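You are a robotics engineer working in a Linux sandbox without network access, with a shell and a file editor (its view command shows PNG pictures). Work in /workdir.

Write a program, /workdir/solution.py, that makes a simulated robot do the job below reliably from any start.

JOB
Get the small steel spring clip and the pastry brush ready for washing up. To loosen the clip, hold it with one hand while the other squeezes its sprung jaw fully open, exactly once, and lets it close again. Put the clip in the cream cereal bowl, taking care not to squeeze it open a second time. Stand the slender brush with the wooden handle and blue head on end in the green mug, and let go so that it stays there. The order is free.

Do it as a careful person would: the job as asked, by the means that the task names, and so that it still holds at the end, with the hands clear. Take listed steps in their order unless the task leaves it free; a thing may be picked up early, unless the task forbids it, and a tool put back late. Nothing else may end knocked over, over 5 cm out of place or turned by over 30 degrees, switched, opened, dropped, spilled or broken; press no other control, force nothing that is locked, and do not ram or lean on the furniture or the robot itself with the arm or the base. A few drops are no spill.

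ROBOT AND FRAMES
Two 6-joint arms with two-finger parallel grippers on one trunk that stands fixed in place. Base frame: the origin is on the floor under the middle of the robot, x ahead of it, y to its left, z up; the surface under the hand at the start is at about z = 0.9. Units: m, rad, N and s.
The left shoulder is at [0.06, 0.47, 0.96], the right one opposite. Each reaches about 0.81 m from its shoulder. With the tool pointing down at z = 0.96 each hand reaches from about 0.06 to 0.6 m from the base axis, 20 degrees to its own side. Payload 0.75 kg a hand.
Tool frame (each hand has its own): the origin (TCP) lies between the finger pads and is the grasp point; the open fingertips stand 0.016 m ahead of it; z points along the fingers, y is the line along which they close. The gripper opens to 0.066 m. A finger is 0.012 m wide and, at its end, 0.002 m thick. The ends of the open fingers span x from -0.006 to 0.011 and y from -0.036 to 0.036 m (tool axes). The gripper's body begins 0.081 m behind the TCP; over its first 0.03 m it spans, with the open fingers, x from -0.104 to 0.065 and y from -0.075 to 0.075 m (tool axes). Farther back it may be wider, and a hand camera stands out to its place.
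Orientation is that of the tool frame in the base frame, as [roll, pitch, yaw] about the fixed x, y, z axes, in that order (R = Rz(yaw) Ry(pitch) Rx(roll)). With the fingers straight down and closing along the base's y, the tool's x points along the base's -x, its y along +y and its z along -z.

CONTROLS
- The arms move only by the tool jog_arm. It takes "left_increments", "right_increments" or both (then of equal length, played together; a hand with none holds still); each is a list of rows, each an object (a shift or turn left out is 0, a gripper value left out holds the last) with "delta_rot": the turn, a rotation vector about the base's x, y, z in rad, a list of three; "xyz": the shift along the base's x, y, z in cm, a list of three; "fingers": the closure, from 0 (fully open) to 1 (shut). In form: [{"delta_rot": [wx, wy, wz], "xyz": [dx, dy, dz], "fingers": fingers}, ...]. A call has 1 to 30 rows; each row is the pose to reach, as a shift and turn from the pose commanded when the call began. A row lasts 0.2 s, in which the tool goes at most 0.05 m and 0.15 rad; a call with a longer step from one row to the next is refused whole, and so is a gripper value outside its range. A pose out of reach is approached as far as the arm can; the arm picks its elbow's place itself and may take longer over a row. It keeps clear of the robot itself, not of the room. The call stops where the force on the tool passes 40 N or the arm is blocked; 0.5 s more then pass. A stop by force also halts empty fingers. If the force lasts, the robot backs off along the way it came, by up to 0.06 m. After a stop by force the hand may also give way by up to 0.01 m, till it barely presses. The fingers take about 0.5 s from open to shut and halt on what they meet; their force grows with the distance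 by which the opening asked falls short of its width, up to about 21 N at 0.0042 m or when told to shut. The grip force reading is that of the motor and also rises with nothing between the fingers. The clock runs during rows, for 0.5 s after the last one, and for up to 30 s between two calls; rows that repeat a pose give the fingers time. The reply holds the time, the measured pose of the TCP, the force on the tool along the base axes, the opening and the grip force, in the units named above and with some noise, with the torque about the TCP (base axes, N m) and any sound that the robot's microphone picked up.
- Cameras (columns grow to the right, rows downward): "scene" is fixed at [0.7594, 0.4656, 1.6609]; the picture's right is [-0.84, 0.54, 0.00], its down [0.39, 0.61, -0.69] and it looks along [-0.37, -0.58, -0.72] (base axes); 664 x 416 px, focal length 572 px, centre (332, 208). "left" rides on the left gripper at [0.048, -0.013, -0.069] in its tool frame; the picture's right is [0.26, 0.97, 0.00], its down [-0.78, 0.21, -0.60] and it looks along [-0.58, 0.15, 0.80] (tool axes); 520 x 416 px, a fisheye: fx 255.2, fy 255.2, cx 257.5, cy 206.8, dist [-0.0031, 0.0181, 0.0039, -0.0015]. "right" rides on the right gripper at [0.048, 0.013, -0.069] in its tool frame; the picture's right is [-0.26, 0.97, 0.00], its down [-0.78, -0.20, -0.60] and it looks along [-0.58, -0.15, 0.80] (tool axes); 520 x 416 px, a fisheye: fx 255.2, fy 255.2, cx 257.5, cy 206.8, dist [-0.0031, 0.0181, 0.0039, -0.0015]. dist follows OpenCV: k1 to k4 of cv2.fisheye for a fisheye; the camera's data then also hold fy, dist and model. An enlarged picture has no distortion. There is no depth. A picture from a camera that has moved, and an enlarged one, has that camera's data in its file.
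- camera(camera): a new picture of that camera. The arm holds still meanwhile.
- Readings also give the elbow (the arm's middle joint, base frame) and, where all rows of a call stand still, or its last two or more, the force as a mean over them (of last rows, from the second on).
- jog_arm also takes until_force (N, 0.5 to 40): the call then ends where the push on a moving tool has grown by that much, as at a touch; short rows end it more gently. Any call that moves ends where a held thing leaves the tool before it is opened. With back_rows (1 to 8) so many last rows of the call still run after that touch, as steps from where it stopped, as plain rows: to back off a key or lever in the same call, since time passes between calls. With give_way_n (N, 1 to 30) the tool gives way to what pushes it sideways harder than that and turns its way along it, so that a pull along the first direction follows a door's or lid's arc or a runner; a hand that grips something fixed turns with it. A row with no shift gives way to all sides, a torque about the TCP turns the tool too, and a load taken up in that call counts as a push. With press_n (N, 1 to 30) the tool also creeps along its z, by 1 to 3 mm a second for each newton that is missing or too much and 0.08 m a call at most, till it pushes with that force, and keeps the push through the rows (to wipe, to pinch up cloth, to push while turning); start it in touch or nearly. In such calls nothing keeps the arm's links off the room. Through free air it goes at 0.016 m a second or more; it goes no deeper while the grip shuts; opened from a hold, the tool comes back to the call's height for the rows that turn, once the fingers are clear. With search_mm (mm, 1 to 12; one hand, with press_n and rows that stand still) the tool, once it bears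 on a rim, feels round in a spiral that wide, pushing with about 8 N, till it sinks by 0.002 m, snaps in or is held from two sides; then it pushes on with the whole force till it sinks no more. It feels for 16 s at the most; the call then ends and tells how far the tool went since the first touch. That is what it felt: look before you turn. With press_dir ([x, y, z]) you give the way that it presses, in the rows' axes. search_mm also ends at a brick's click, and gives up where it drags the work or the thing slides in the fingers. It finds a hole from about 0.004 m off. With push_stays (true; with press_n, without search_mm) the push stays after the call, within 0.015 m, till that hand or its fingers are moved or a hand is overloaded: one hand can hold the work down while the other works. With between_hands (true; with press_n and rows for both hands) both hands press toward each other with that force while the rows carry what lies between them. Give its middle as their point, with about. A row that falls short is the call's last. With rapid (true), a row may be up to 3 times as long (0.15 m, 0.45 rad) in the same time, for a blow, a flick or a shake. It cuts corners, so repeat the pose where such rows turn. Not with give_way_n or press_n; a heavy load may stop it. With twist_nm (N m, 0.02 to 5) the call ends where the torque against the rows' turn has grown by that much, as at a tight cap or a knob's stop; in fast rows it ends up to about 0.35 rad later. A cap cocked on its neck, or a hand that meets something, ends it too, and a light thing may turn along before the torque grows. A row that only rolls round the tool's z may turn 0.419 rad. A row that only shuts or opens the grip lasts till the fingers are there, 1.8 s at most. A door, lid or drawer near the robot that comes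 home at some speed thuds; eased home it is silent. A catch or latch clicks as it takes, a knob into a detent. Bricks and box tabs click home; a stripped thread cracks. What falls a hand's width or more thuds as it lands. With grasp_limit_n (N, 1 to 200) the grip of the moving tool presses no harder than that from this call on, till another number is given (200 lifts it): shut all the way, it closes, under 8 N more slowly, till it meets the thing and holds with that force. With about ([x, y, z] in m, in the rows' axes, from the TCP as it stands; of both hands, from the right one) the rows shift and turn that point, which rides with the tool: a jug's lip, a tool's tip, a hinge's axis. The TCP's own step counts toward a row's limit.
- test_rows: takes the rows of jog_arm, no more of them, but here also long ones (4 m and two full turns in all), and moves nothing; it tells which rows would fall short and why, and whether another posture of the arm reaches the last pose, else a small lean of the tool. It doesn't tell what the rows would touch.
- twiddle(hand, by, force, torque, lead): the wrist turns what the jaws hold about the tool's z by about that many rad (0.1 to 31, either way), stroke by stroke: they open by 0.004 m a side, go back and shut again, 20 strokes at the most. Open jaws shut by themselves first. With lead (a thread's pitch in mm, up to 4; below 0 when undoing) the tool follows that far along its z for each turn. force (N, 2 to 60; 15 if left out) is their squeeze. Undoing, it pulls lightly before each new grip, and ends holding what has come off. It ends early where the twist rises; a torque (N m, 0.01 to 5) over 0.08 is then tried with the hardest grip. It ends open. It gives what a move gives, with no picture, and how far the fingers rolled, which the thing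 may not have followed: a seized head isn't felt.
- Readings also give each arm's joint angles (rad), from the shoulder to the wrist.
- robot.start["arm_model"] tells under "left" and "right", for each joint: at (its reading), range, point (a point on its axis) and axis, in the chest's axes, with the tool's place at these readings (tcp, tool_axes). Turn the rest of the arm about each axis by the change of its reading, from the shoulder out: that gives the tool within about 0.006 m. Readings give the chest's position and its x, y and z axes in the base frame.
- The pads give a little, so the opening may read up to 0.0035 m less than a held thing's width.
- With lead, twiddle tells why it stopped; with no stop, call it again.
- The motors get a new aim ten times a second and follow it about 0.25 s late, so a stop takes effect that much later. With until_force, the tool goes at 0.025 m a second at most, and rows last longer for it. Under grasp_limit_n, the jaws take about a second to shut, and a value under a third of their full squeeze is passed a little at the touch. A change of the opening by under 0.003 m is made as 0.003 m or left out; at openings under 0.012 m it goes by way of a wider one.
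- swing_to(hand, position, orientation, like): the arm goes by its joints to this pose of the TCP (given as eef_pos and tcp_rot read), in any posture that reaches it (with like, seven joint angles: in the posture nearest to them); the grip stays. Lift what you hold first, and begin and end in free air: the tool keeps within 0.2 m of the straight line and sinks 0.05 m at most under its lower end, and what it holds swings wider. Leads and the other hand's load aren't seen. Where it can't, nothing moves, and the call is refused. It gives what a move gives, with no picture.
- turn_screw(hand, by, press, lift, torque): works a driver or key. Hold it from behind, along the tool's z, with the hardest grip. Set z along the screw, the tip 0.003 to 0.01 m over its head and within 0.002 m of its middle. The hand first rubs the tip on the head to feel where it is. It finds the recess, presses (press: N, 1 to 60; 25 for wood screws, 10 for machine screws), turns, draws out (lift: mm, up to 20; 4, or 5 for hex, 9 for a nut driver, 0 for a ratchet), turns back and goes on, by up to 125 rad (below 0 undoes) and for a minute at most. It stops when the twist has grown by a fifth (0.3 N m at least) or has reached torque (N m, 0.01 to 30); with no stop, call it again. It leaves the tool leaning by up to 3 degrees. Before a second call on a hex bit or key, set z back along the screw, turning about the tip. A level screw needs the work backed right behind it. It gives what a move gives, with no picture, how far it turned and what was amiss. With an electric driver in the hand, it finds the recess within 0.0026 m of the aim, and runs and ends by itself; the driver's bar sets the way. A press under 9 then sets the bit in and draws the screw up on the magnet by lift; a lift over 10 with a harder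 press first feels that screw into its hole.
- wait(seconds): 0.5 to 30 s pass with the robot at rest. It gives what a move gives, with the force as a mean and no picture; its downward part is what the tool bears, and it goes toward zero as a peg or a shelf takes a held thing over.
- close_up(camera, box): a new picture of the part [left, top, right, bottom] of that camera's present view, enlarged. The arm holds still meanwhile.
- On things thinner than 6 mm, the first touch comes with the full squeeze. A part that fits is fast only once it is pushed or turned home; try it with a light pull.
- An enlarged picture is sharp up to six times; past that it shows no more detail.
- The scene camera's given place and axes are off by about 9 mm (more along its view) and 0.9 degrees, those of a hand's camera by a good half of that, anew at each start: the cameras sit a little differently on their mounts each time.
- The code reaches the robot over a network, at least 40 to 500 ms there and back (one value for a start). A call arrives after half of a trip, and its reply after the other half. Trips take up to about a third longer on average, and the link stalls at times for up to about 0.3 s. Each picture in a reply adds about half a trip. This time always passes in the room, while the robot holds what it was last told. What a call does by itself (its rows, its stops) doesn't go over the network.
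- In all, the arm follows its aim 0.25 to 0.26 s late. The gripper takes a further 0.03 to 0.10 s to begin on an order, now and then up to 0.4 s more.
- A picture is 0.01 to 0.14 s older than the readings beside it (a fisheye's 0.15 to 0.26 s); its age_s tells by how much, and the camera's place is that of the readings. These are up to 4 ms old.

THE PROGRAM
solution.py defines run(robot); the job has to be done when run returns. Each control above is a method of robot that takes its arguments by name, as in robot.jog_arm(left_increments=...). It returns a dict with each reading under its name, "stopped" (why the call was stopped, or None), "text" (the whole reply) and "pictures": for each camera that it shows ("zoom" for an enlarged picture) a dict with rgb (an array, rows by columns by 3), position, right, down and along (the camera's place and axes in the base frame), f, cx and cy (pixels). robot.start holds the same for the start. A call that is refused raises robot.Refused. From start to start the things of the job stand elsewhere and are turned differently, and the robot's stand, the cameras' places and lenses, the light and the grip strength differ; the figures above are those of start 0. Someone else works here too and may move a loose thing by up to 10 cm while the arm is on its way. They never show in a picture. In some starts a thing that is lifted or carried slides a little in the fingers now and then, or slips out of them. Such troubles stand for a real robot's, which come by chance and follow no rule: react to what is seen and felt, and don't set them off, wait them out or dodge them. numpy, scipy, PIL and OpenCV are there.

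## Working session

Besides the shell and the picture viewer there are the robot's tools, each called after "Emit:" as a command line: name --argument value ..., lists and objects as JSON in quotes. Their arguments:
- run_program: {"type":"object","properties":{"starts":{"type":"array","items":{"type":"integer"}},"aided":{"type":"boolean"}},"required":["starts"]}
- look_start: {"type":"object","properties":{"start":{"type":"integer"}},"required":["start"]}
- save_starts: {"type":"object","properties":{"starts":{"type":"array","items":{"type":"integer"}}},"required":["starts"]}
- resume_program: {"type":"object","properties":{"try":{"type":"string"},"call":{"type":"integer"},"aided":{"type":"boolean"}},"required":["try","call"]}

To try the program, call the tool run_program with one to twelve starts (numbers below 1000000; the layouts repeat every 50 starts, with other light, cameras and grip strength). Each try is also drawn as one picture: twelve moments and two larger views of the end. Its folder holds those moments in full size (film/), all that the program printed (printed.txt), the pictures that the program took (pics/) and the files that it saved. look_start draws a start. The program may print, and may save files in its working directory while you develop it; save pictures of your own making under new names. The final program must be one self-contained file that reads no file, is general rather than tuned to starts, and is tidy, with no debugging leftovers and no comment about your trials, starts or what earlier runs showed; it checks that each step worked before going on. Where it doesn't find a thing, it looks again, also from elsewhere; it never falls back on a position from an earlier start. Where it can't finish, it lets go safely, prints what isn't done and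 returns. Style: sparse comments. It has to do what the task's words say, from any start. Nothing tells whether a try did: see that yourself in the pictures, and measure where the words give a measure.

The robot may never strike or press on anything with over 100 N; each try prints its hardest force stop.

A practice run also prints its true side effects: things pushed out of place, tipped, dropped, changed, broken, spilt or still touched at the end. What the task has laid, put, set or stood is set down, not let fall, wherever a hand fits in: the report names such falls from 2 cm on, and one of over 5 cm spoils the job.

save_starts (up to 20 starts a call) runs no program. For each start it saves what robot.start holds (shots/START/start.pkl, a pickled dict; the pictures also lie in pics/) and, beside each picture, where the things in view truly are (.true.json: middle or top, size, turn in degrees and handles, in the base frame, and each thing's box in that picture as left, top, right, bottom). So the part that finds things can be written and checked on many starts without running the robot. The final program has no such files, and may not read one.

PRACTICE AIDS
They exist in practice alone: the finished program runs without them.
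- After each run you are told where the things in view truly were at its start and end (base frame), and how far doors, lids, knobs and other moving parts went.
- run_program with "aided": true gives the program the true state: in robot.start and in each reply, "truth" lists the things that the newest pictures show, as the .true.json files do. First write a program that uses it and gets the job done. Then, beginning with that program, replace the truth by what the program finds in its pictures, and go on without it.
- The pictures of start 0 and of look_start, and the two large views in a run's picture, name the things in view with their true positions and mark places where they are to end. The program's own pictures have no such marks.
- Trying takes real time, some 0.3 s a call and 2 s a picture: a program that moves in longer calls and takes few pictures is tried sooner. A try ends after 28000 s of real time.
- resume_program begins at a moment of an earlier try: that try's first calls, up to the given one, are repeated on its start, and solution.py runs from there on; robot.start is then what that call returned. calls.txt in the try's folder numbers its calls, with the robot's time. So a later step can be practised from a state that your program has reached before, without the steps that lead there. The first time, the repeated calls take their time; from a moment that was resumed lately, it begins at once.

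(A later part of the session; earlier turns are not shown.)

```bash
cd /workdir/dev; ls; ls ../runs | tail -8; wc -l src/*; cat build.py; cat n.sh; cat ed.py
```

```text
V.pkl
allv.pkl
allv.py
ba0.py
ba1.py
build.py
cl.py
ed.py
err1.pkl
err1.py
err2.py
err3.py
evall.py
evs.py
exp1.py
exp2.py
exp3.py
exp4.py
exp5.py
fake.py
fc.pkl
fc.py
fing.py
fp.py
fr.py
harness.py
hc.pkl
hc.py
hc0.py
jl.py
lib.py
m0.png
m1.png
mounts.pkl
n.sh
o0.txt
o1.txt
ob.py
pics.py
show.py
side.py
src
src_bak1
src_bak2
src_bak3
t.py
t1.txt
t2.py
t2.txt
t3.py
t4.py
t5.py
t6.py
t7.py
tplan.py
tplan2.py
truth.py
v.png
v1.png
v2.png
v_bowl.png
v_brush.png
viz.py
wirefit.py
016_start35
016_start37
016_start38
016_start40
017_start34
017_start41
017_start44
017_start45
  167 src/a_kin.py
  132 src/b_view.py
  101 src/c_hand.py
  215 src/d_arm.py
  203 src/e_clip.py
  160 src/f_solid.py
  105 src/g_room.py
  273 src/h_plan.py
  494 src/i_job.py
 1850 total
import glob,sys
src=''.join(open(f).read() for f in sorted(glob.glob('/workdir/dev/src/*.py')))
if len(sys.argv)>1 and sys.argv[1]=='final':
    src=''.join(l for l in src.splitlines(True) if not l.rstrip().endswith('#D'))
else: src+=''.join(open('/workdir/dev/'+f).read() for f in sys.argv[1:])+open('/workdir/dev/harness.py').read()
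compile(src,'solution.py','exec'); open('/workdir/solution.py','w').write(src); print(len(src.splitlines()),'lines')
#!/bin/bash
grep -vE "${2:- go | close | jaw |SOUND|'name'| scene }" /workdir/runs/$1/notes.txt | sed 's/array//g; s/  */ /g; s/\(\.[0-9]\{3\}\)[0-9]*/\1/g' | cut -c1-150
def sub(f,a,b):
    f='/workdir/dev/'+(f if '/' in f or f=='harness.py' else 'src/'+f)
    s=open(f).read(); assert s.count(a)==1,(f,a,s.count(a)); open(f,'w').write(s.replace(a,b))
def block(f,a,b,new):
    f='/workdir/dev/src/'+f; s=open(f).read(); assert s.count(a)==1,(f,a,s.count(a)); i=s.index(a); j=len(s) if b is None else s.index(b,i+1); open(f,'w').write(s[:i]+new+s[j:])
```

```bash
cd /workdir/dev; cat src/i_job.py
```

```text
# ------------------------------------------------------------------ the job

LOOKOUTS = [(0.45, 0.15, 0.0), (0.45, -0.15, 0.0), (0.36, 0.32, 0.5), (0.36, -0.32, -0.5), (0.58, 0.05, 0.6),
            (0.58, -0.05, -0.6), (0.6, 0.3, -0.5), (0.6, -0.3, 0.5), (0.3, 0.01, 0.0)]  # x, y, swing
CLIP_LIKELY, CLIP_SURE, BRUSH_LIKELY = 0.33, 0.4, 0.45  # match scores


def behind(T, distance):
    return T @ pose(p=[0, 0, -distance])


class Job:
    def __init__(self, robot):
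        self.robot, self.room, self.scene = robot, Room(), SceneCamera(robot)
        self.arms = left, right = Arm(robot, "left"), Arm(robot, "right")
        left.other, right.other = right, left
        self.things = self.room.things
        self.missed = {name: [] for name in [*BODIES, *WALLS]}  # where each thing was expected in vain
        self.squeezed = self.in_bowl = self.in_mug = False
        self.witness = None  # the hand that watches the mug, once the brush may be in it
        self.patience = 0

    def holder(self):
        return next((arm for arm in self.arms if arm.load), None)

    # ---- moving about

    def travel(self, arm, T):
        self.withdraw(arm)
        goal = None if T is None else arm.kin.inverse(T, 0)
        if goal is None:
            raise Setback("the %s arm cannot reach its next pose" % arm.hand)
        arm.move(lambda: route(self.room, arm, goal), 0.7 if arm.load else 1.0)

    def withdraw(self, arm):
        if arm.way_out is not None:
            way_out, arm.way_out = arm.way_out, None
            arm.go(way_out, within=0.012)

    def park(self, arm):
        T = pose(ry(np.pi), [0.28, 0.45 * SIDE[arm.hand], 1.17])
        if gap(arm.tool, T)[0] > 0.03:
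            self.travel(arm, T)

    def face(self, arm, *view):
        self.travel(arm, plan_view(arm, *view))
        if not arm.load:
            arm.release(OPENING)

    # ---- looking

    def solids(self, view):
        lifted = self.witness or any(arm.load == "brush" for arm in self.arms)
        found = {name: SOLIDS[name].locate(view, self.things.get(name)) for name in (WALLS if lifted else SOLIDS)}
        solidshot('solids', view, found)  #D
        return {name: T for name, (T, _) in found.items() if T is not None}

    def take_in(self, view, found):
        """Notes where things stand. A hand's view from afar is the least exact, and only counts if it brings news."""
        for name, T in found.items():
            T, middle = at_rest(name, view.grounded(T)), SOLIDS[name].bounds.mean(0)
            far = 0.0 if view.tool is None else np.linalg.norm(apply(T, middle) - view.tool[:3, 3])
            if name not in self.things or far < 0.22 or np.linalg.norm(apply(T - self.things[name], middle)) > 0.15 * far:
                self.things[name] = T

    def survey(self, lookout=None):
        """Takes in the counter with the scene camera, or with a hand that looks at a place."""
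        eye = self.scene
        if lookout:
            eye = self.holder() or self.arms[int(lookout[1] < 0)]
            self.park(eye.other)
            self.face(eye, ring(0.1, TABLE, np.arange(6)) + [*lookout[:2], 0], 0.36, 0.95, lookout[2])
        view = eye.look()
        found = self.solids(view)
        correction = eye.level(view, found) if lookout else np.eye(4)
        self.take_in(view, {name: correction @ T for name, T in found.items()})
        self.room.chart(view)
        note('survey', lookout, {n: self.things[n][:3, 3] for n in found}, lookout and np.degrees(rotvec(eye.kin.skew)))  #D
        return eye, view

    def search(self, name, lookout):
        eye, view = self.survey(lookout)
        found = []
        for place in tangles(view)[:5] if name == "clip" else []:
            close = eye.zoom(place, 0.075)
            T, score = find_clip(close)
            clipshot('spot', close, T, score)  #D
            if score > CLIP_LIKELY:
                T = at_rest("clip", close.grounded(T))
                hemmed = 1 - self.room.read(self.room.bare, apply(T, CLIP_MIDDLE) + ring(0.06, 0, np.arange(19))).mean()
                vain = sum(gap(T, miss)[0] < 0.06 for miss in self.missed["clip"])
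                found.append((T, score - 0.1 * hemmed - 0.06 * vain))
                note('spot', score, hemmed, vain, T[:3, 3])  #D
            if best_of(found)[1] > CLIP_SURE:
                break
        if best_of(found)[1] > CLIP_LIKELY:
            self.things["clip"] = best_of(found)[0]

    def need(self, name):
        """Looks from one place after another until it is known where a thing is."""
        for lookout in [None] + [(*miss[:2, 3], 0.0) for miss in self.missed[name][-1:]] + LOOKOUTS:
            if name in self.things:
                break
            if lookout in LOOKOUTS and self.holder():
                self.lay(self.holder(), self.arms)
            self.attempt(self.search, name, lookout)
        if name not in self.things:
            self.patience -= 5
            raise Setback("the %s is nowhere to be seen" % name)
        self.room.refresh()

    def update(self, name, seen):
        """Notes a close sighting; returns how far the thing is from where it was taken to be."""
        expected = self.things.pop(name)
        if seen is None:
            self.missed[name].append(expected)
            raise Setback("the %s is not where it was" % name)
        self.things[name] = at_rest(name, seen)
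        points = BODIES[name][:, :3] if name in BODIES else np.zeros((1, 3))
        note('update', name, 1e3 * (apply(self.things[name], GRIPS.get(name, UP * 0)) - apply(expected, GRIPS.get(name, UP * 0))), np.degrees(rotvec(seen[:3, :3] @ expected[:3, :3].T)))  #D
        return np.linalg.norm(apply(self.things[name], points) - apply(expected, points), axis=1).max()

    def sight(self, arm, name, afresh=False):
        if name in SOLIDS:
            view = arm.look()
            T, score = SOLIDS[name].locate(view, self.things[name])
            solidshot('sight', view, {name: (T, score)})  #D
            return self.update(name, T)
        view = arm.zoom(apply(self.things[name], CLIP_CORNERS), 0.035 if afresh else 0.01)
        T, score = find_clip(view) if afresh else track_clip(view, self.things[name], 0.009, 0.1, UP)
        clipshot('sight', view, T, score)  #D
        return self.update(name, T if score > CLIP_LIKELY else None)

    def check_grip(self, arm):
        """Sees how the load sits in the fingers; returns how far it has slid."""
        body, before = BODIES[arm.load][:, :3], arm.grip
        view = arm.zoom(apply(arm.tool @ before, body), 0.015) if arm.load == "clip" else arm.look()
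        view.camera = arm.mount
        track, least = (track_held_clip, CLIP_LIKELY) if arm.load == "clip" else (track_held_brush, BRUSH_LIKELY)
        T, score = track(view, before)
        clipshot('held', view, T, score) if arm.load == 'clip' else solidshot('hbrush', view, {'brush': (T, score)})  #D
        if score > least:
            arm.grip = between(before, T, 0.6 if gap(before, T)[1] < 0.14 else 1.0)
        note('grip', score, arm.width, 1e3 * apply(arm.grip, HOOK), np.degrees(rotvec(arm.grip[:3, :3] @ ry(np.pi)))) if arm.load == 'clip' else note('bgrip', score, T is not None and (1e3 * apply(T - before, GRIPS['brush']), np.degrees(rotvec(T[:3, :3] @ before[:3, :3].T)))); note('name', "'name'", before[:3].round(5).tolist())  #D
        return np.linalg.norm(apply(arm.grip - before, body), axis=1).max()

    # ---- taking and laying down

    def take(self, name, plan, takers):
        """Picks a thing up as the next step needs it, else in any way that lets it be moved."""
        for arms, makeshift, limit in ((takers, False, 3.0), (self.arms, True, np.inf)):
            T, cost, arm = min((plan(self.room, arm, makeshift) + (arm,) for arm in arms), key=lambda found: found[1])
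            note('take', name, makeshift, arm.hand, cost)  #D
            if cost < limit:
                return self.pick(arm, name, inv(T) @ self.things[name])
        self.missed[name].append(self.things.pop(name))
        raise Setback("no hand can get at the %s" % name)

    def pick(self, arm, name, grip):
        self.park(arm.other)
        self.travel(arm, hover(arm, self.things[name] @ inv(grip), spare=0.35))
        arm.release(OPENING)
        view = arm.look()
        self.take_in(view, {other: T for other, T in self.solids(view).items() if other != name})
        for height, tolerance in ((0.04, 0.06), (0.014, 0.02), (0.0, 0.014)):
            moved = self.sight(arm, name, afresh=arm.way_out is None)
            T = self.things[name] @ inv(grip)
            if moved > tolerance or grasp_cost(self.room, arm, name, T, 0.2) == np.inf:
                raise Setback("the %s lies otherwise than expected" % name)
            above = hover(arm, T, spare=0.1)
            if arm.way_out is None:
                arm.go(above)
                arm.set_width(GAPE[name])
            arm.way_out = above
            if height:
                arm.go(between(T, above, height / (above - T)[2, 3]), 0.3, 0.002 + height / 20)
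        if grip_height(name, self.things[name]) < 0.02:
            arm.touch_down(T)
        else:
            arm.go(T, 0.25, 0.002)
        arm.set_width(0.0)
        note('closed', arm.width)  #D
        if not 0.006 < arm.width < 0.027:
            arm.release(GAPE[name])
            raise Setback("the fingers missed the %s" % name)
        lying = self.things.pop(name)
        arm.load, arm.grip, arm.mishaps = name, seated(name, inv(arm.tool) @ lying), 0
        arm.floor = apply(lying, GRIPS[name])[2] - grip_height(name, lying)
        self.withdraw(arm)

    def lay(self, arm, takers=()):
        name, T = arm.load, plan_lay(self.room, arm, takers)
        if T is None:
            raise Setback("there is no place to lay the %s" % name)
        self.travel(arm, hover(arm, T))
        arm.way_out = arm.tool
        arm.go(shifted(T, 0.015 * UP), 0.3, 0.003)
        arm.touch_down(shifted(T, 0.002 * UP))
        self.things[name], self.witness = at_rest(name, arm.tool @ arm.grip), None
        arm.release(GAPE[name])
        self.withdraw(arm)

    def reaching(self, name, reach):
        """The arms that get to a vessel; the nearer one in any case."""
        distances = [np.linalg.norm(self.things[name][:3, 3] - arm.kin.shoulder) for arm in self.arms]
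        return [arm for arm, d in zip(self.arms, distances) if d <= max(reach, min(distances))]

    # ---- the clip

    def clip_step(self):
        self.need("bowl")
        arm, takers = self.holder(), self.reaching("bowl", 0.77)
        if arm is None:
            self.in_bowl = self.squeezed and "clip" not in self.things and self.clip_in_bowl()
            if not self.in_bowl:
                self.need("clip")
                self.take("clip", plan_clip_grasp, takers)
            return
        self.park(arm.other)
        self.check_grip(arm)
        plan = plan_drop(self.room, arm, arm.grip)[0] if self.squeezed else plan_meeting(self.room, arm)
        if plan is None:
            self.lay(arm, takers)
        elif self.squeezed:
            self.put_in_bowl(arm, plan)
        else:
            self.squeeze(arm.other, self.meet(arm, *plan), plan[1])

    def meet(self, holder, clip, side):
        """Brings the other hand's fingers around lever and stem; returns the clip's pose as that hand sees it."""
        arm, (ready, width) = holder.other, pinch(0, side, 0.002)
        self.travel(holder, clip @ inv(holder.grip))
        self.check_grip(holder)
        note('room', side, pinch_room(holder.grip, side))  #D
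        if pinch_room(holder.grip, side) < 0:
            raise Setback("the clip has slid in the fingers")
        clip = holder.tool @ holder.grip
        arm.release(OPENING)
        self.travel(arm, behind(clip @ ready, 0.07))
        for distance, doubt in ((0.035, 0.033), (0.0, 0.009), (0.0, 0.006)):
            view = arm.zoom(apply(clip, CLIP_CORNERS), doubt + 0.003)
            seen, score = track_clip(view, clip, doubt, 0.2, clip[:3, 1], 0.015)
            if seen is not None:
                hide_fingers(view, seen @ inv(holder.grip), holder.width)
                seen, score = polish_clip(view, seen, clip_wire(0.0015), 0.008)
            clipshot('meet', view, seen, score)  #D
            if score < CLIP_SURE - 0.03 * holder.mishaps:
                raise Setback("the %s hand does not see the clip" % arm.hand)
            note('meet', score, 1e3 * apply(inv(clip) @ seen, COIL) - 1e3 * COIL, np.degrees(rotvec(clip[:3, :3].T @ seen[:3, :3])))  #D
            clip = seen
            if arm.way_out is None:
                arm.set_width(width + 0.014)
                arm.go(behind(clip @ ready, 0.06))
            arm.way_out = behind(clip @ ready, 0.075)
            arm.go(behind(clip @ ready, distance), 0.3, 0.002)
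        return clip

    def squeeze(self, arm, clip, side):
        def close_to(share, extra):
            T, width = pinch(share, side)
            q = arm.kin.inverse(clip @ T, -0.3)
            arm.follow([arm.q if q is None else q], 0.3, [max(0.0, width + extra)])
            note('close', share, width, arm.width, arm.other.width, 1e3 * (arm.tool - clip @ T)[:3, 3])  #D

        def opened():
            view = arm.zoom(apply(clip, CLIP_CORNERS), 0.008)
            T, share, score = track_jaw(view, clip)
            clipshot('jaw%.2f' % share, view, T, score, share * JAW_TRAVEL); note('jaw', share, score, (TRUE('clip jaw') or {}).get('now'))  #D
            return share

        shares, seen = [0.0], []
        try:
            for step in range(1, 7):
                shares.append(step / 6)
                close_to(shares[-1], -0.002)
                if step in (3, 5):
                    seen.append(opened())
                if step == 3 and seen[0] < 0.1:
                    raise Setback("the fingers missed the lever")
            arm.set_width(0.0)
            seen.append(opened())
            note('full', arm.width)  #D
            self.squeezed = 0.0105 < arm.width < 0.018 or max(seen) > 0.8
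        finally:
            for share in shares[-2::-1]:
                close_to(share, 0.0 if share else 0.014)
        self.withdraw(arm)
        if not self.squeezed:
            raise Setback("the jaw did not open fully")

    def put_in_bowl(self, arm, T):
        above = hover(arm, T, placed(arm.grip, BODIES["clip"]), 0.4)
        bowl = self.things["bowl"][:3, 3]
        self.travel(arm, above)
        for share, tolerance in ((0.5, 0.04), (1.0, 0.015)):
            if self.sight(arm, "bowl") > tolerance:
                raise Setback("the bowl stands otherwise than expected")
            if self.check_grip(arm) > 0.008:
                raise Setback("the clip has slid in the fingers")
            shift = self.things["bowl"][:3, 3] - bowl
            if arm.line(shifted(above, shift), shifted(T, shift)) is None:
                raise Setback("the bowl is farther than expected")
            if arm.way_out is None:
                arm.go(shifted(above, shift))
            arm.way_out = shifted(above, shift)
            arm.go(shifted(between(above, T, share), shift), 0.3, 0.003 if share < 1 else 1.0)
        note('drop', apply(arm.tool @ arm.grip, CLIP_MIDDLE) - self.things['bowl'][:3, 3]); self.scene.zoom(T[:3, 3], 0.1); note(TRUE('wire hanging clip'))  #D
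        arm.release(0.026)
        self.withdraw(arm)

    def clip_in_bowl(self):
        arm = min(self.arms, key=lambda arm: gap(arm.tool, self.things["bowl"])[0])
        self.park(arm.other)
        for swing in (0.0, 0.7, -0.7):
            inside = apply(self.things["bowl"], ring(0.055, 0.025, np.arange(6)))
            self.face(arm, inside, 0.24, 1.1, swing)
            self.sight(arm, "bowl")
            view = arm.zoom(inside, 0.015)
            T, score = find_clip(view, self.things["bowl"][2, 3] + 0.012)
            clipshot('inbowl', view, T, score)  #D
            if score > CLIP_LIKELY - 0.06 and np.linalg.norm(apply(T, CLIP_MIDDLE) - inside.mean(0)) < 0.06:
                return True
        return False

    # ---- the brush

    def brush_step(self):
        self.need("mug")
        arm = self.holder()
        if arm is None:
            self.in_mug = self.witness is not None and self.brush_in_mug(self.witness)
            if not self.in_mug:
                self.need("brush")
                self.take("brush", plan_brush_grasp, self.arms)
            return
        self.check_grip(arm)
        stance = plan_stand(self.room, arm, arm.grip)
        if stance is None:
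            self.lay(arm, self.reaching("mug", 0.0))
        else:
            self.stand_in_mug(arm, stance)

    def close_mug(self, eye):
        view = eye.zoom(apply(self.things["mug"], SOLIDS["mug"].bounds), 0.06 if eye is self.scene else 0.03)
        T, score = SOLIDS["mug"].locate(view, self.things["mug"])
        solidshot('mug', view, {'mug': (T, score)})  #D
        return None if T is None else at_rest("mug", T)

    def hanging(self, eye, arm, slide):
        """One camera's sight of the held brush, which may have turned in the fingers:
        its pose from the mug, the line of sight and the score."""
        mug, solid = self.close_mug(eye), SOLIDS["brush"]
        if mug is None:
            return None, None, 0.0
        expected = mug @ inv(self.things["mug"]) @ arm.tool @ arm.grip
        view = eye.zoom(apply(expected, solid.bounds), 0.03 + 0.05 * slide)
        turns = [rot(b * view.camera[:3, 2]) @ expected[:3, :3] @ ry(a)
                 for a in np.linspace(-slide, slide, 2 * int(slide / 0.07) + 1) for b in (-0.04, 0, 0.04)]
        T, score = solid.search(view, turns, apply(expected, GRIPS["brush"]), 0.04, 0.015, 0.02, GRIPS["brush"])
        hide_fingers(view, through(arm.tool[:3, :3], apply(arm.grip, GRIPS["brush"]), apply(T, GRIPS["brush"])), arm.width)
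        T, score = best_of([(T, score), solid.fit(view, T, 0.01)])
        solidshot('watch', view, {'brush': (T, score)})  #D
        return inv(mug) @ T, unit(T[:3, 3] - view.camera[:3, 3]), score

    def watch(self, arm):
        """Brings the brush's grip and the mug's place into line with what the other hand and the scene camera see."""
        def adopt(seen):
            self.things["mug"] = pose(p=apply(arm.tool @ arm.grip - seen, GRIPS["brush"]))
            arm.grip = inv(arm.tool) @ self.things["mug"] @ seen

        before, (seen, ray, score) = (self.things["mug"], arm.grip), self.hanging(arm.other, arm, 0.6)
        if score > 0.25:
            note('watch', 1e3 * seen[:3, 3], np.degrees(rotvec((arm.tool @ arm.grip)[:3, :3].T @ seen[:3, :3])), brush_truth())  #D
            adopt(seen)
            second, other_ray, other_score = self.hanging(self.scene, arm, 0.15)
            if other_score > BRUSH_LIKELY:
                across, miss = np.cross(ray, other_ray), np.cross((second - seen)[:3, 3], other_ray)
                further = across @ miss / (across @ across + 0.15)
                note('scene', 1e3 * further, 1e3 * np.linalg.norm(miss - further * across), 1e3 * (seen[:3, 3] + further * ray))  #D
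                if np.linalg.norm(miss - further * across) < 0.008 and abs(further) < 0.025:
                    return adopt(shifted(seen, further * ray))
        if score < BRUSH_LIKELY:
            self.things["mug"], arm.grip = before
            raise Setback("the %s hand does not see the brush" % arm.other.hand)

    def face_mug(self, eye, swing, postures=()):
        column = np.concatenate([ring(0.035, z, np.arange(6)) for z in np.arange(0, 0.34, 0.04)])
        self.face(eye, apply(self.things["mug"], column), 0.28, 0.35, -swing * SIDE[eye.hand], postures)

    def stand_in_mug(self, arm, stance):
        def aim(height):
            return stand_pose(self.room, arm, arm.grip, *stance, height)

        eye = arm.other
        postures = [arm.kin.inverse(T, 0) for T in (aim(OVER_MUG), aim(MUG_FLOOR), behind(aim(MUG_FLOOR), 0.07))]
        self.park(eye)
        self.witness = eye
        self.travel(arm, aim(OVER_MUG + 0.015))
        self.face_mug(eye, RANDOM.uniform(0.3, 0.8), postures)
        view = eye.look()
        eye.level(view, self.solids(view))
        for _ in range(5):
            if self.sight(eye, "mug") > 0.05:
                raise Setback("the mug stands otherwise than expected")
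            sighted = self.things["mug"]
            self.watch(arm)
            if gap(arm.tool, aim(OVER_MUG - 0.008))[0] < 0.007 and gap(arm.tool, aim(0))[1] < 0.08:
                break
            arm.go(aim(OVER_MUG - 0.008), 0.3, 0.003)
        else:
            raise Setback("the brush does not come to rest over the mug")
        arm.way_out = aim(OVER_MUG - 0.008)
        arm.go(aim(OVER_MUG - 0.018), 0.3, 0.003, 1)
        arm.go(aim(MUG_FLOOR), 0.3)
        self.scene.zoom(sighted[:3, 3] + 0.1 * UP, 0.13); note('low', brush_truth())  #D
        self.things["mug"] = sighted
        if self.sight(eye, "mug") > 0.02:
            raise Setback("the mug has moved")
        self.things["brush"] = arm.tool @ arm.grip
        arm.release(0.045)
        arm.way_out = behind(arm.tool, 0.07)
        self.park(arm)

    def handle_in_mug(self, eye):
        """The pose of the brush, if this camera sees its handle rise out of the mug."""
        mug = self.close_mug(eye)
        if mug is None:
            return None
        view = eye.zoom(apply(mug, box([-0.07, -0.07, 0.07], [0.07, 0.07, 0.2])), 0.03)
        hide(view, apply(mug, np.concatenate([ring(r, z, np.arange(0, 6.2, 0.4)) for r, z in ((0.055, -0.05), MUG[-1])])), 0)
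        turns = [rz(a) @ ry(lean) @ rz(spin) @ ry(np.pi / 2)
                 for a in np.arange(0, 6.2, 0.2) for lean in (0.25, 0.4, 0.55) for spin in (0.0, 0.8, -0.8)]
        T, score = SOLIDS["brush"].search(view, turns, apply(mug, 0.037 * UP), 0.02, 0.015, 0.06)
        solidshot('stood', view, {'brush': (T, score)}); note('stood', score, 1e3 * (T - mug)[:3, 3], T[:3, 0], brush_truth())  #D
        return shifted(T, (self.things["mug"] - T)[:3, 3]) if score > 0.55 and gap(T, mug)[0] < 0.12 else None

    def brush_in_mug(self, eye):
        """Takes two sightings, since from one side a brush behind the mug can look the same."""
        self.park(eye.other)
        seen = [self.handle_in_mug(self.scene)]
        for swing in (None, 0.1, 0.9, 0.45):
            if swing:
                self.face_mug(eye, swing)
            seen = [T for T in seen + [self.handle_in_mug(eye)] if T is not None]
            if seen:
                self.things["brush"] = seen[-1]
            if len(seen) > 1:
                return True
        self.witness = None
        self.things.pop("brush", None)
        return False

    # ---- the whole

    def attempt(self, step, *arguments):
        try:
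            step(*arguments)
            return True
        except (Setback, self.robot.Refused) as trouble:
            print("Setback: %s." % trouble)
            return False

    def persist(self, step, done):
        self.patience = 24
        while not done() and self.patience > 0:
            self.patience -= 1
            if not self.attempt(step):
                for arm in sorted(self.arms, key=lambda arm: bool(arm.load)):
                    self.attempt(self.withdraw, arm)
                    arm.mishaps += 1
                    if arm.load and arm.mishaps > 4:
                        self.attempt(self.check_grip, arm)
                        self.attempt(self.lay, arm, self.arms)
        for _ in range(3):
            if self.holder():
                self.attempt(self.lay, self.holder())

    def run(self):
        for lookout in (None, LOOKOUTS[1], LOOKOUTS[0]):
            self.attempt(self.survey, lookout)
        self.persist(self.clip_step, lambda: self.in_bowl)
        if not self.holder():
            self.persist(self.brush_step, lambda: self.in_mug)
        for arm in self.arms:
            self.attempt(self.park, arm)
        missing = [text for text, done in (("squeezing the clip", self.squeezed), ("the clip in the bowl", self.in_bowl),
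                                           ("the brush in the mug", self.in_mug)) if not done]
        print("Not done: %s." % ", ".join(missing) if missing else "Done.")


def run(robot):
    Job(robot).run()
```

```bash
cd /workdir/dev; cat src/d_arm.py src/h_plan.py
```

```text
# -------------------------------------------------------------------- arms

PLAY = np.array([0.004, 0.028, 0.010, 0.005, 0.004, 0.004])  # the command that friction swallows at a reversal, rad


class Arm:
    def __init__(self, robot, hand):
        self.robot, self.hand = robot, hand
        self.kin = Kinematics(robot.start["arm_model"][hand], np.array(robot.start["chest position"]))
        self.read(robot.start)
        self.command, self.play, self.lag, self.way = self.q.copy(), PLAY.copy(), np.zeros(6), np.zeros(6)
        self.other = None
        self.load, self.grip = None, None  # what is held, and its pose in the tool frame
        self.mishaps = 0  # setbacks since the load was taken
        self.way_out = None  # a pose in free air, while the hand is close to something
        self.floor = TABLE  # the counter's height, as this hand last saw it
        self.mount, self.mount_match, self.skew_doubt = MOUNT[hand], 0.4, 0.07 ** 2 * np.eye(2)
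        self.lens = View(robot.start["pictures"][hand])
        self.calibrate(robot.start["pictures"][hand])

    @property
    def tool(self):
        return self.kin.forward(self.q)

    def read(self, reply):
        self.q = np.array(reply[self.hand + "_joint angles"])[[0, 1, 3, 4, 5, 6]]
        self.width = reply[self.hand + "_gripper_width"]

    def spheres(self, q, width=None):
        """The hand and the arm at these joints; without a width, as they are and with the load."""
        T, (elbow, wrist, _) = self.kin.forward(q), self.kin.links(q)
        links = np.r_[np.linspace(wrist, elbow, 8), [(elbow + self.kin.shoulder) / 2 + 0.05 * UP]]
        parts = [placed(T, hand_spheres(round(width or self.width, 3))), np.c_[links, np.full(len(links), 0.04)]]
        if self.load and width is None:
            parts.append(placed(T @ self.grip, BODIES[self.load]))
        return np.concatenate(parts)

    def follow(self, path, speed=1.0, widths=None):
        """Goes through joint waypoints, leading each joint by its friction. Returns why it stopped, if it did."""
        rows, start, last, aim = [], self.q, self.q, self.command
        middle, lead = self.lag - self.way * self.play / 2, self.command - self.q
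        for k, q in enumerate(path):
            lead = np.clip(lead + 12 * (q - last), np.minimum(lead, middle - self.play / 2),
                           np.maximum(lead, middle + self.play / 2))
            fine = [self.kin.forward(aim + s * (q + lead - aim)) for s in np.linspace(0, 1, 7)]
            steps = np.array([gap(a, b) for a, b in zip(fine, fine[1:])]) / [0.04, 0.135]
            shares = np.linspace(0, 1, int(6 * steps.max() / speed) + 2)
            if k == len(path) - 1:
                shares = np.r_[shares[:-1], 1 - shares[1] * np.array([0.45, 0.15, 0, 0, 0])]
            rows += [(aim + s * (q + lead - aim), widths and widths[k]) for s in shares[1:]]
            last, aim = q, q + lead
        stopped = None
        while rows and not stopped:
            stopped, rows = self.send(rows[:30]), rows[30:]
        turned = np.ptp([start, *path], axis=0) > np.abs(last - start) + 0.004
        self.learn_friction(np.where(turned, 0.0, self.q - start))
        self.way = np.where(turned, np.sign(lead - middle), self.way)
        self.lag = np.where(turned, self.command - self.q + middle - lead + self.way * self.play / 2, self.lag)
        if stopped:
            self.lag, self.way = np.zeros(6), np.zeros(6)
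        return stopped

    def learn_friction(self, moved):
        lag, way = self.command - self.q, np.sign(moved) * (np.abs(moved) > 0.0025)
        swallowed = (self.lag - lag) * self.way
        if np.abs(moved).max() < 0.12 and lag.any():
            self.play = np.where(way * self.way < 0, 0.75 * self.play + 0.22 * swallowed, self.play)
            self.play = np.where((way == 0) & (swallowed > self.play), 1.05 * swallowed, self.play)
            self.play = np.clip(self.play, 0.5 * PLAY, PLAY * [2.5, 1.6, 2, 1.3, 1.3, 1.3])
        self.lag = np.where((way != 0) | (swallowed < 0), lag, self.lag)
        self.way = np.where(way != 0, way, self.way)

    def send(self, rows):
        origin, increments = self.kin.forward(self.command), []
        for q, width in rows:
            T = self.kin.forward(q)
            row = {"xyz": (100 * (T[:3, 3] - origin[:3, 3])).tolist(),
                   "delta_rot": (rotvec(T[:3, :3] @ origin[:3, :3].T) @ self.kin.skew).tolist()}
            if width is not None:
                row["fingers"] = float(np.clip(1 - width / OPENING, 0, 1))
            increments.append(row)
        reply = self.robot.jog_arm(**{self.hand + "_increments": increments})
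        self.read(reply)
        self.other.read(reply)
        self.command = rows[-1][0]
        if reply["stopped"]:
            self.command, self.lag, self.way = self.q.copy(), np.zeros(6), np.zeros(6)
        return reply["stopped"]

    def line(self, A, B, spare=0.0, step=0.02):
        """Joint waypoints along a straight line, or None."""
        count = int(max(np.array(gap(A, B)) / [step, 4 * step])) + 1
        path = [self.kin.inverse(A, -0.35)]
        for k in range(count):
            q = self.kin.inverse(between(A, B, (k + 1) / count), spare)
            if q is None or (path[-1] is not None and np.abs(q - path[-1]).max() > 0.9):
                return None
            path.append(q)
        return path[1:]

    def check_load(self):
        if self.load and self.width < 0.003:
            lost, self.load = self.load, None
            raise Setback("the %s has left the %s hand" % (lost, self.hand))

    def move(self, plan, speed):
        """Follows the path that plan() gives, and goes on if the load only stirred in the fingers."""
        for _ in range(4):
            path = plan()
            if path is None:
                raise Setback("the %s arm has no way to its next pose" % self.hand)
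            stopped = self.follow(path, speed)
            self.check_load()
            if not stopped:
                return
            if "held thing" not in stopped:
                break
        raise Setback("the %s arm was stopped: %s" % (self.hand, stopped))

    def go(self, T, speed=0.4, within=1.0, trims=3):
        """Moves along a straight line and trims what is left."""
        for _ in range(1 + trims):
            self.move(lambda: self.line(self.tool, T, -0.3), speed)
            if gap(self.tool, T)[0] < within:
                break
        note('go', self.hand, 1e3 * (self.tool - T)[:3, 3])  #D
        if gap(self.tool, T)[0] > 0.02:
            raise Setback("the %s hand did not get where it was sent" % self.hand)

    def touch_down(self, T):
        """Sinks through this pose until the counter holds the hand up, and takes the pressure off."""
        held_up = 0.0
        for depth in (0.002, 0.005, 0.008, 0.011):
            aim = shifted(T, -depth * UP)
            self.go(aim, 0.25)
            self.lag = self.lag + self.q - self.kin.inverse(aim, -0.35)
            held_up = max(0.0, held_up + (self.tool - aim)[2, 3])
            if held_up > 0.0025:
                break
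        self.send([(self.q + self.lag - 0.55 * self.way * self.play, None)] * 2)

    def set_width(self, width, rows=1):
        self.send([(self.command, w) for w in np.linspace(self.width, width, rows + 1)[1:]] + [(self.command, width)] * 3)

    def release(self, width):
        self.load = None
        for _ in range(3):
            if self.width < width - 0.004:
                self.set_width(width, 4)

    def calibrate(self, picture):
        if self.mount_match < 0.85 and self.width > 0.06:
            mount, match = fit_mount(View(picture), self.hand, self.width)
            if match > self.mount_match:
                self.mount, self.mount_match = mount, match

    def window(self):
        """A view in the tool frame that tells what is left to see past the fingers, open or with their load."""
        view = View(self.robot.start["pictures"][self.hand])
        view.camera = self.mount
        hide_fingers(view, np.eye(4), self.width if self.load else OPENING)
        if self.load:
            hide(view, apply(self.grip, BODIES[self.load][:, :3]), 12)
        return view

    def view_of(self, picture):
        view = View(picture)
        read = view.camera @ inv(MOUNT[self.hand])
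        view.tool = pose(self.kin.skew @ read[:3, :3], read[:3, 3])
        view.camera = view.tool @ self.mount
        hide_fingers(view, view.tool, self.width)
        return view

    def look(self):
        picture = self.robot.camera(camera=self.hand)["pictures"][self.hand]
        self.calibrate(picture)
        return self.view_of(picture)

    def zoom(self, points, margin):
        part = frame(self.lens, points, margin, self.tool @ self.mount)
        return self.view_of(self.robot.close_up(camera=self.hand, box=part)["pictures"]["zoom"])

    def level(self, view, found):
        """Learns the hand's skew from things that stand on the counter; returns the correction for this view."""
        rows, values = [], []
        for name, T in found.items():
            middle = SOLIDS[name].bounds.mean(0)
            place, doubt = apply(T, middle), max(1.0, 700 / view.scale(T[:3, 3])) ** 2
            rows.append(np.cross(place - view.tool[:3, 3], UP)[:2] / (0.014 * doubt))
            values.append((TABLE + max(middle[2], 0.005) - place[2]) / (0.014 * doubt))
            if name != "brush":
                rows += list(np.eye(2) / (0.02 * doubt))
                values += list(np.cross(T[:3, 2], UP)[:2] / (0.02 * doubt))
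        if not rows:
            return np.eye(4)
        rows = np.array(rows)
        self.skew_doubt = np.linalg.inv(np.linalg.inv(self.skew_doubt + 0.008 ** 2 * np.eye(2)) + rows.T @ rows)
        turn = rot(np.r_[self.skew_doubt @ rows.T @ values, 0])
        self.kin.skew = turn @ self.kin.skew
        correction = through(turn, view.tool[:3, 3], view.tool[:3, 3])
        view.tool, view.camera = correction @ view.tool, correction @ view.camera
        return correction


class SceneCamera:
    def __init__(self, robot):
        self.robot, self.lens = robot, View(robot.start["pictures"]["scene"])

    def look(self):
        return View(self.robot.camera(camera="scene")["pictures"]["scene"])

    def zoom(self, points, margin):
        return View(self.robot.close_up(camera="scene", box=frame(self.lens, points, margin))["pictures"]["zoom"])


# ---------------------------------------------------------------- planning

GAPE = {"clip": 0.030, "brush": 0.040}  # the fingers' opening around each thing
CLIP_MIDDLE = np.array([0.016, 0.0, 0.012])
MUG_FLOOR, OVER_MUG = 0.015, 0.125


def short(value, wanted):
    return max(0.0, wanted - value)


def strain(q):
    """How awkward a posture is."""
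    return 0.1 * abs(q[3]) + short(q[4], 0.6) + short(q[2], 0.8) + short(2.8, abs(q[5])) + short(2.0, q[4])


def bearing(arm, place):
    return heading(place - arm.kin.shoulder)


def hover(arm, T, load=None, spare=0.6):
    """A pose above the crockery with a straight way down to T, or None."""
    parts = placed(T, hand_spheres(0.04) if load is None else np.r_[hand_spheres(0.04), load])
    rise = max(0.02, 0.006 - headroom(parts))
    for slant in (0.0, 0.25, 0.5, 0.75):
        above = shifted(T, rise * (UP - slant * rz(bearing(arm, T[:3, 3]))[:, 0]))
        if arm.kin.inverse(above, spare) is not None and arm.line(T, above, spare, 0.05):
            return above
    return None


def route(room, arm, goal):
    """Joint waypoints that keep above the crockery and clear of the other arm, or None."""
    other = arm.other.spheres(arm.other.q)

    def margins(q):
        parts = arm.spheres(q)
        return np.array([headroom(parts), apart(parts, other), room.clearance(parts), 0.8 - parts[:, 0].max(),
                         parts[-1, 0] - 0.3 if arm.load else 1.0])

    def clear(a, b):
        steps = RANDOM.permutation(np.linspace(a, b, int(np.abs(b - a).max() / 0.08) + 3)[1:])
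        return all(arm.kin.allows(q, -0.3) and np.all(margins(q) > needed) for q in steps)

    needed = np.min([[0.025, 0.06, 0.04, 0.0, 0.02], margins(arm.q), margins(goal)], 0) - [0.004, 0.005, 0.004, 0.01, 0.02]
    if clear(arm.q, goal):
        return [goal]
    for spread in np.linspace(0.05, 1.0, 400):
        shares = np.sort(np.array([[0.25], [0.75]]) + spread * RANDOM.normal(0, 0.4, (2, 6)), 0).clip(0, 1)
        noise = RANDOM.normal([0, -0.3, 0, 0, 0, 0], [0.3, 0.3, 0.4, 0.2, 0.4, 0.1], (2, 6))
        path = [arm.q, *(arm.q + shares * (goal - arm.q) + spread * noise), goal]
        if all(clear(a, b) for a, b in zip(path, path[1:])):
            return path[1:]
    return None


def plan_view(arm, points, distance, dip, swing=0.0, postures=()):
    """A pose whose camera has these points in view, looking down by about dip and across the arm by about swing.
    It leaves room for further postures of the other arm."""
    target, other = points.mean(0), np.concatenate([arm.other.spheres(q) for q in [arm.other.q, *postures]])
    window, aside = arm.window(), 0.5 * bool(arm.load)

    def tool(x):
        sight = arm.mount[:3, :3] @ unit([aside * np.sign(x[4]), -0.35 - 0.3 * aside, 1])
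        F = rz(bearing(arm, target) + x[0]) @ ry(np.pi / 2 + x[1]) @ rz(x[2])
        return through(F @ rot(np.arccos(sight[2]) * unit(np.cross(sight, UP))), arm.mount[:3, 3], target - x[3] * F[:, 2])

    def cost(x):
        T = tool(x)
        q = arm.kin.inverse(T)
        if q is None:
            return np.inf
        parts = arm.spheres(q)
        if headroom(parts) < 0.005 or apart(parts, other) < 0.06:
            return np.inf
        return (3 * (1 - window.sees(apply(inv(T), points)).mean()) + 0.5 * abs(x[0] - swing) + abs(x[1] - dip)
                + 5 * abs(x[3] - distance) + 0.5 * strain(q) + 0.1 * np.abs(q - arm.q).max())

    x, _ = cheapest(cost, [-1.3, max(0.15, dip - 0.7), -3, 0.8 * distance, -1], [1.3, dip + 0.4, 3, 1.8 * distance, 1], 500)
    return None if x is None else tool(x)


def grasp_pose(name, lying, pitch, roll=0.0, yaw=0.0, along=0.0, flipped=False):
    """The fingertips at the counter around a thing, so far along from its grip and pitched toward its jaw or head."""
    R = rz(heading(lying[:3, :3] @ STEMS[name]) + yaw) @ rx(roll) @ ry(np.pi + pitch) @ rz(np.pi * flipped)
    depth = (min(grip_height(name, lying), 0.009) - 0.005 * abs(R[2, 0]) - 0.008 * abs(R[2, 1])) / -R[2, 2]
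    return through(R, TIP - [0, 0, depth + 0.002 * (name == "brush")], apply(lying, GRIPS[name] + [along, 0, 0]))


def grasp_cost(room, arm, name, T, spare=1.3):
    q = arm.kin.inverse(T, spare)
    above = None if q is None else hover(arm, T, spare=spare / 2)
    if above is None:
        return np.inf
    parts = arm.spheres(q, GAPE[name])
    bulky = parts[parts[:, 3] > 0.012]
    clearance = min(room.clearance(parts + np.r_[s * (above - T)[:3, 3], 0], [name]) for s in (0, 0.25, 0.5))
    if clearance < 0.007 * (spare - 1) or np.min(bulky[:, 2] - bulky[:, 3]) < TABLE + 0.022:
        return np.inf
    return 0.5 * strain(q) + 60 * short(clearance, 0.018) + 15 * room.risk(parts)


def plan_clip_grasp(room, arm, makeshift=False):
    """The tool's pose on the hook, leaning away from the lever (or None), and its cost.
    A makeshift grasp only serves to move the clip, and may be on the coil."""
    lying = room.things["clip"]

    def tool(x):
        along = -HOOK[0] if makeshift and x[3] > 0 and lying[2, 2] > 0.7 else -0.0075 * abs(lying[2, 1])
        return grasp_pose("clip", lying, *x[:3], along, makeshift and x[4] > 0)

    def cost(x):
        return grasp_cost(room, arm, "clip", tool(x), spare) + np.abs(x[:3] - [pitch, 0, 0]) @ [1, 2, 2.5]

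    pitch, roll, yaw, spare = (0.0, 0.4, 0.35, 0.8) if makeshift else (0.4, 0.25, 0.2, 1.3)
    x, least = cheapest(cost, [-0.6 if makeshift else 0.12, -roll, -yaw, -1, -1], [0.62, roll, yaw, 1, 1])
    return (None if x is None else tool(x)), least


def plan_drop(room, arm, grip):
    """The pose that holds the clip as low in the bowl as the hand allows, or None, and its cost."""
    bowl, load = room.things["bowl"][:3, 3], placed(grip, BODIES["clip"])
    window, rim, least = arm.window(), bowl + ring(*BOWL[-1], np.arange(40) * np.pi / 20), [np.inf]

    def tool(x):
        R = rz(bearing(arm, bowl)) @ rx(x[0]) @ ry(np.pi - x[1]) @ rz(x[2])
        return through(R, apply(grip, CLIP_MIDDLE), bowl + x[3:])

    def cost(x):
        T = tool(x)
        q = arm.kin.inverse(T)
        if q is None:
            return np.inf
        parts, clip, upward = arm.spheres(q, 0.026), placed(T, load), (T @ grip)[2]
        value = (100 * x[5] + 20 * np.hypot(x[3], x[4]) + 0.4 * strain(q) + 8 * room.risk(parts)
                 + 2 * short(max(abs(upward[1]), upward[2]), 0.3)  # so that it lies down instead of standing on its lever
                 + 300 * short(0.062, np.linalg.norm(clip[:, :2] - bowl[:2], axis=1).max())
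                 + 600 * short(room.clearance(clip, ["clip"]), 0.004) + 600 * short(room.clearance(parts, ["clip"]), 0.007))
        if value < least[0]:
            above = hover(arm, T, load, 0.4)
            if above is None or min(room.clearance(np.r_[parts, clip] + np.r_[s * (above - T)[:3, 3], 0], ["clip"])
                                    - 0.001 - 0.01 * s for s in (0, 0.15, 0.3, 0.5)) < 0:
                return np.inf
            value += 3 * short(window.sees(apply(inv(above), rim)).mean(), 0.5)
            least[0] = min(least[0], value)
        return value

    found = []
    for _ in range(3):
        least[0] = np.inf
        found.append(cheapest(cost, [-0.7, -0.4, -3.1, -0.035, -0.035, 0.014], [0.7, 1.35, 3.1, 0.035, 0.035, 0.062],
                              500, 500))
    x, value = min(found, key=lambda f: f[1])
    return (None if x is None else tool(x)), value


def pinch(share, side, slack=0.0):
    """The squeezing hand in the clip's frame, one pad on the lever's tip and one under the stem, and its opening."""
    slope = np.radians(8.5 + 24 * (1 - share))
    across, along = np.array([-np.sin(slope), 0, np.cos(slope)]), np.array([np.cos(slope), 0, np.sin(slope)])
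    stem, tip = np.array([0.036, -0.001, 0.0093]), ry(share * JAW_TRAVEL) @ (CLIP_LEVER[3] - COIL) + COIL
    width = (tip - stem) @ across + WIRE
    y, z = side * across, np.cos(0.26) * np.array([0, side, 0]) + np.sin(0.26) * along
    middle = stem - 0.0087 * along + (width / 2 + slack) * across
    return through(np.c_[np.cross(y, z), y, z], TIP - [0, 0, 0.014], middle), width


def pinch_room(grip, side):
    """The distance that the squeezing hand keeps from the holding one."""
    holding = placed(inv(grip), hand_spheres(0.012))
    return min(apart(holding, placed(T, hand_spheres(round(width + extra, 3))))
               for (T, width), extra in ((pinch(0, side), 0.014), (pinch(0.5, side), 0), (pinch(1, side), 0)))


def plan_meeting(room, holder):
    """Where to hold the clip for the other hand, and the side that hand comes from; or None."""
    squeezer, found = holder.other, []

    def clip(x):
        R = rz(bearing(holder, x[3:]) + x[0]) @ ry(np.pi - x[1]) @ rz(x[2])
        return pose(R @ holder.grip[:3, :3], x[3:])

    for side in (1, -1):
        if pinch_room(holder.grip, side) < 0.002:
            continue
        pinches = [pinch(0, side)[0] @ pose(p=[0, 0, -0.08]), pinch(0, side)[0], pinch(1, side)[0]]

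        def cost(x):
            C = clip(x)
            held = holder.kin.inverse(C @ inv(holder.grip))
            qs = [None] if held is None else [squeezer.kin.inverse(C @ T, 3) for T in pinches]
            if any(q is None for q in qs) or np.ptp(qs, axis=0).max() > 1.0:
                return np.inf
            if min(headroom(holder.spheres(held)), *[headroom(squeezer.spheres(q, 0.06)) - 0.01 for q in qs]) < 0:
                return np.inf
            return (0.5 * strain(held) + max(map(strain, qs)) + 2 * short(2.5, np.abs(qs)[:, 5].max()) + 4 * x[5]
                    + 8 * short(room.read(room.space, x[3:]), 0.1) + 0.05 * np.abs(held - holder.q).max())

        x, value = cheapest(cost, [-1.5, -0.5, -3.1, 0.3, -0.2, 1.02], [1.5, 1.5, 3.1, 0.45, 0.2, 1.2], 1500, 300)
        if x is not None:
            found.append((value, clip(x), side))
    return min(found, key=lambda f: f[0])[1:] if found else None


def plan_lay(room, arm, takers):
    """A pose that lays the load on bare counter, where one of these arms can take it well; or None."""
    name, body = arm.load, BODIES[arm.load]
    rest = at_rest(name, pose(ry(np.pi)) @ arm.grip)

    def lying(x):
        return through(rz(x[2]) @ rest[:3, :3], GRIPS[name], np.r_[x[:2], arm.floor + grip_height(name, rest)])

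    def tool(x):
        T = lying(x) @ inv(arm.grip)
        T = pose(rot(x[3] * np.cross(UP, T[:3, 2])) @ T[:3, :3], T[:3, 3])
        parts = placed(T, np.r_[hand_spheres(GAPE[name]), placed(arm.grip, body)])
        return shifted(T, short(np.min(parts[:, 2] - parts[:, 3]), arm.floor - 0.003) * UP)

    def cost(x):
        T = lying(x)
        value = (40 * short(room.read(room.space, placed(T, body)).min(), 0.05) + 3 * x[3]
                 + 60 * short(room.clearance(placed(T, body)), 0.05) + grasp_cost(room, arm, name, tool(x)))
        if takers and value < np.inf:
            value += min(grasp_cost(room, taker, name, grasp_pose(name, T, 0.4)) for taker in takers)
        return value

    x, _ = cheapest(cost, [0.3, -0.4, -np.pi, 0], [0.5, 0.4, np.pi, 1], 900, 400)
    return None if x is None else tool(x)


def stand_pose(room, arm, grip, swing, lean, height):
    """The tool's pose with the brush's end on the mug's axis and its handle leaning away from the hand."""
    mug = room.things["mug"][:3, 3]
    down = grip[:3, 0]
    ahead = unit(UP - down[2] * down)
    R = rz(bearing(arm, mug) + swing) @ ry(lean) @ np.array([ahead, np.cross(-down, ahead), -down])
    return through(R, grip[:3, 3], mug + height * UP)


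def stand_cost(room, arm, grip, swing, lean):
    low = stand_pose(room, arm, grip, swing, lean, MUG_FLOOR)
    high, back = shifted(low, (OVER_MUG - MUG_FLOOR) * UP), low @ pose(p=[0, 0, -0.07])
    qs = [arm.kin.inverse(T, 1.6) for T in (low, high, back)]
    if any(q is None for q in qs) or np.ptp(qs, axis=0).max() > 1.2:
        return np.inf
    parts = arm.spheres(qs[0], 0.045)
    clearance = room.clearance(parts, ["brush"])
    if clearance < 0.004 or np.min(parts[:, 2] - parts[:, 3]) < TABLE + 0.02:
        return np.inf
    return max(map(strain, qs)) + 60 * short(clearance, 0.025) + 25 * room.risk(parts) + 0.1 * abs(swing) - lean


def plan_stand(room, arm, grip):
    """The swing and lean with which to stand the brush in the mug, or None."""
    return cheapest(lambda x: stand_cost(room, arm, grip, *x), [-1.4, 0.08], [1.4, 0.24], 150, 60)[0]


def plan_brush_grasp(room, arm, makeshift=False):
    """The tool's pose on the handle, or None, and the cost of that grasp and of standing the brush with it."""
    lying = room.things["brush"]

    def tool(x):
        return grasp_pose("brush", lying, *x[:4], x[4] > 0)

    def cost(x):
        value = grasp_cost(room, arm, "brush", tool(x)) + np.abs(x[:4] - liked) @ [0.7, 3, 4, 15] + 0.4 * (x[4] > 0)
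        return value if makeshift or value == np.inf else value + stand_cost(room, arm, inv(tool(x)) @ lying, x[5], 0.2)

    liked, along = ([0.2, 0, 0, 0.03], [-0.035, 0.065]) if makeshift else ([0.4, 0, 0, 0], [-0.008, 0.008])
    x, least = cheapest(cost, [-0.5, -0.2, -0.1, along[0], -1, -1.4], [0.6, 0.2, 0.1, along[1], 1, 1.4], 700, 300)
    return (None if x is None else tool(x)), least
```

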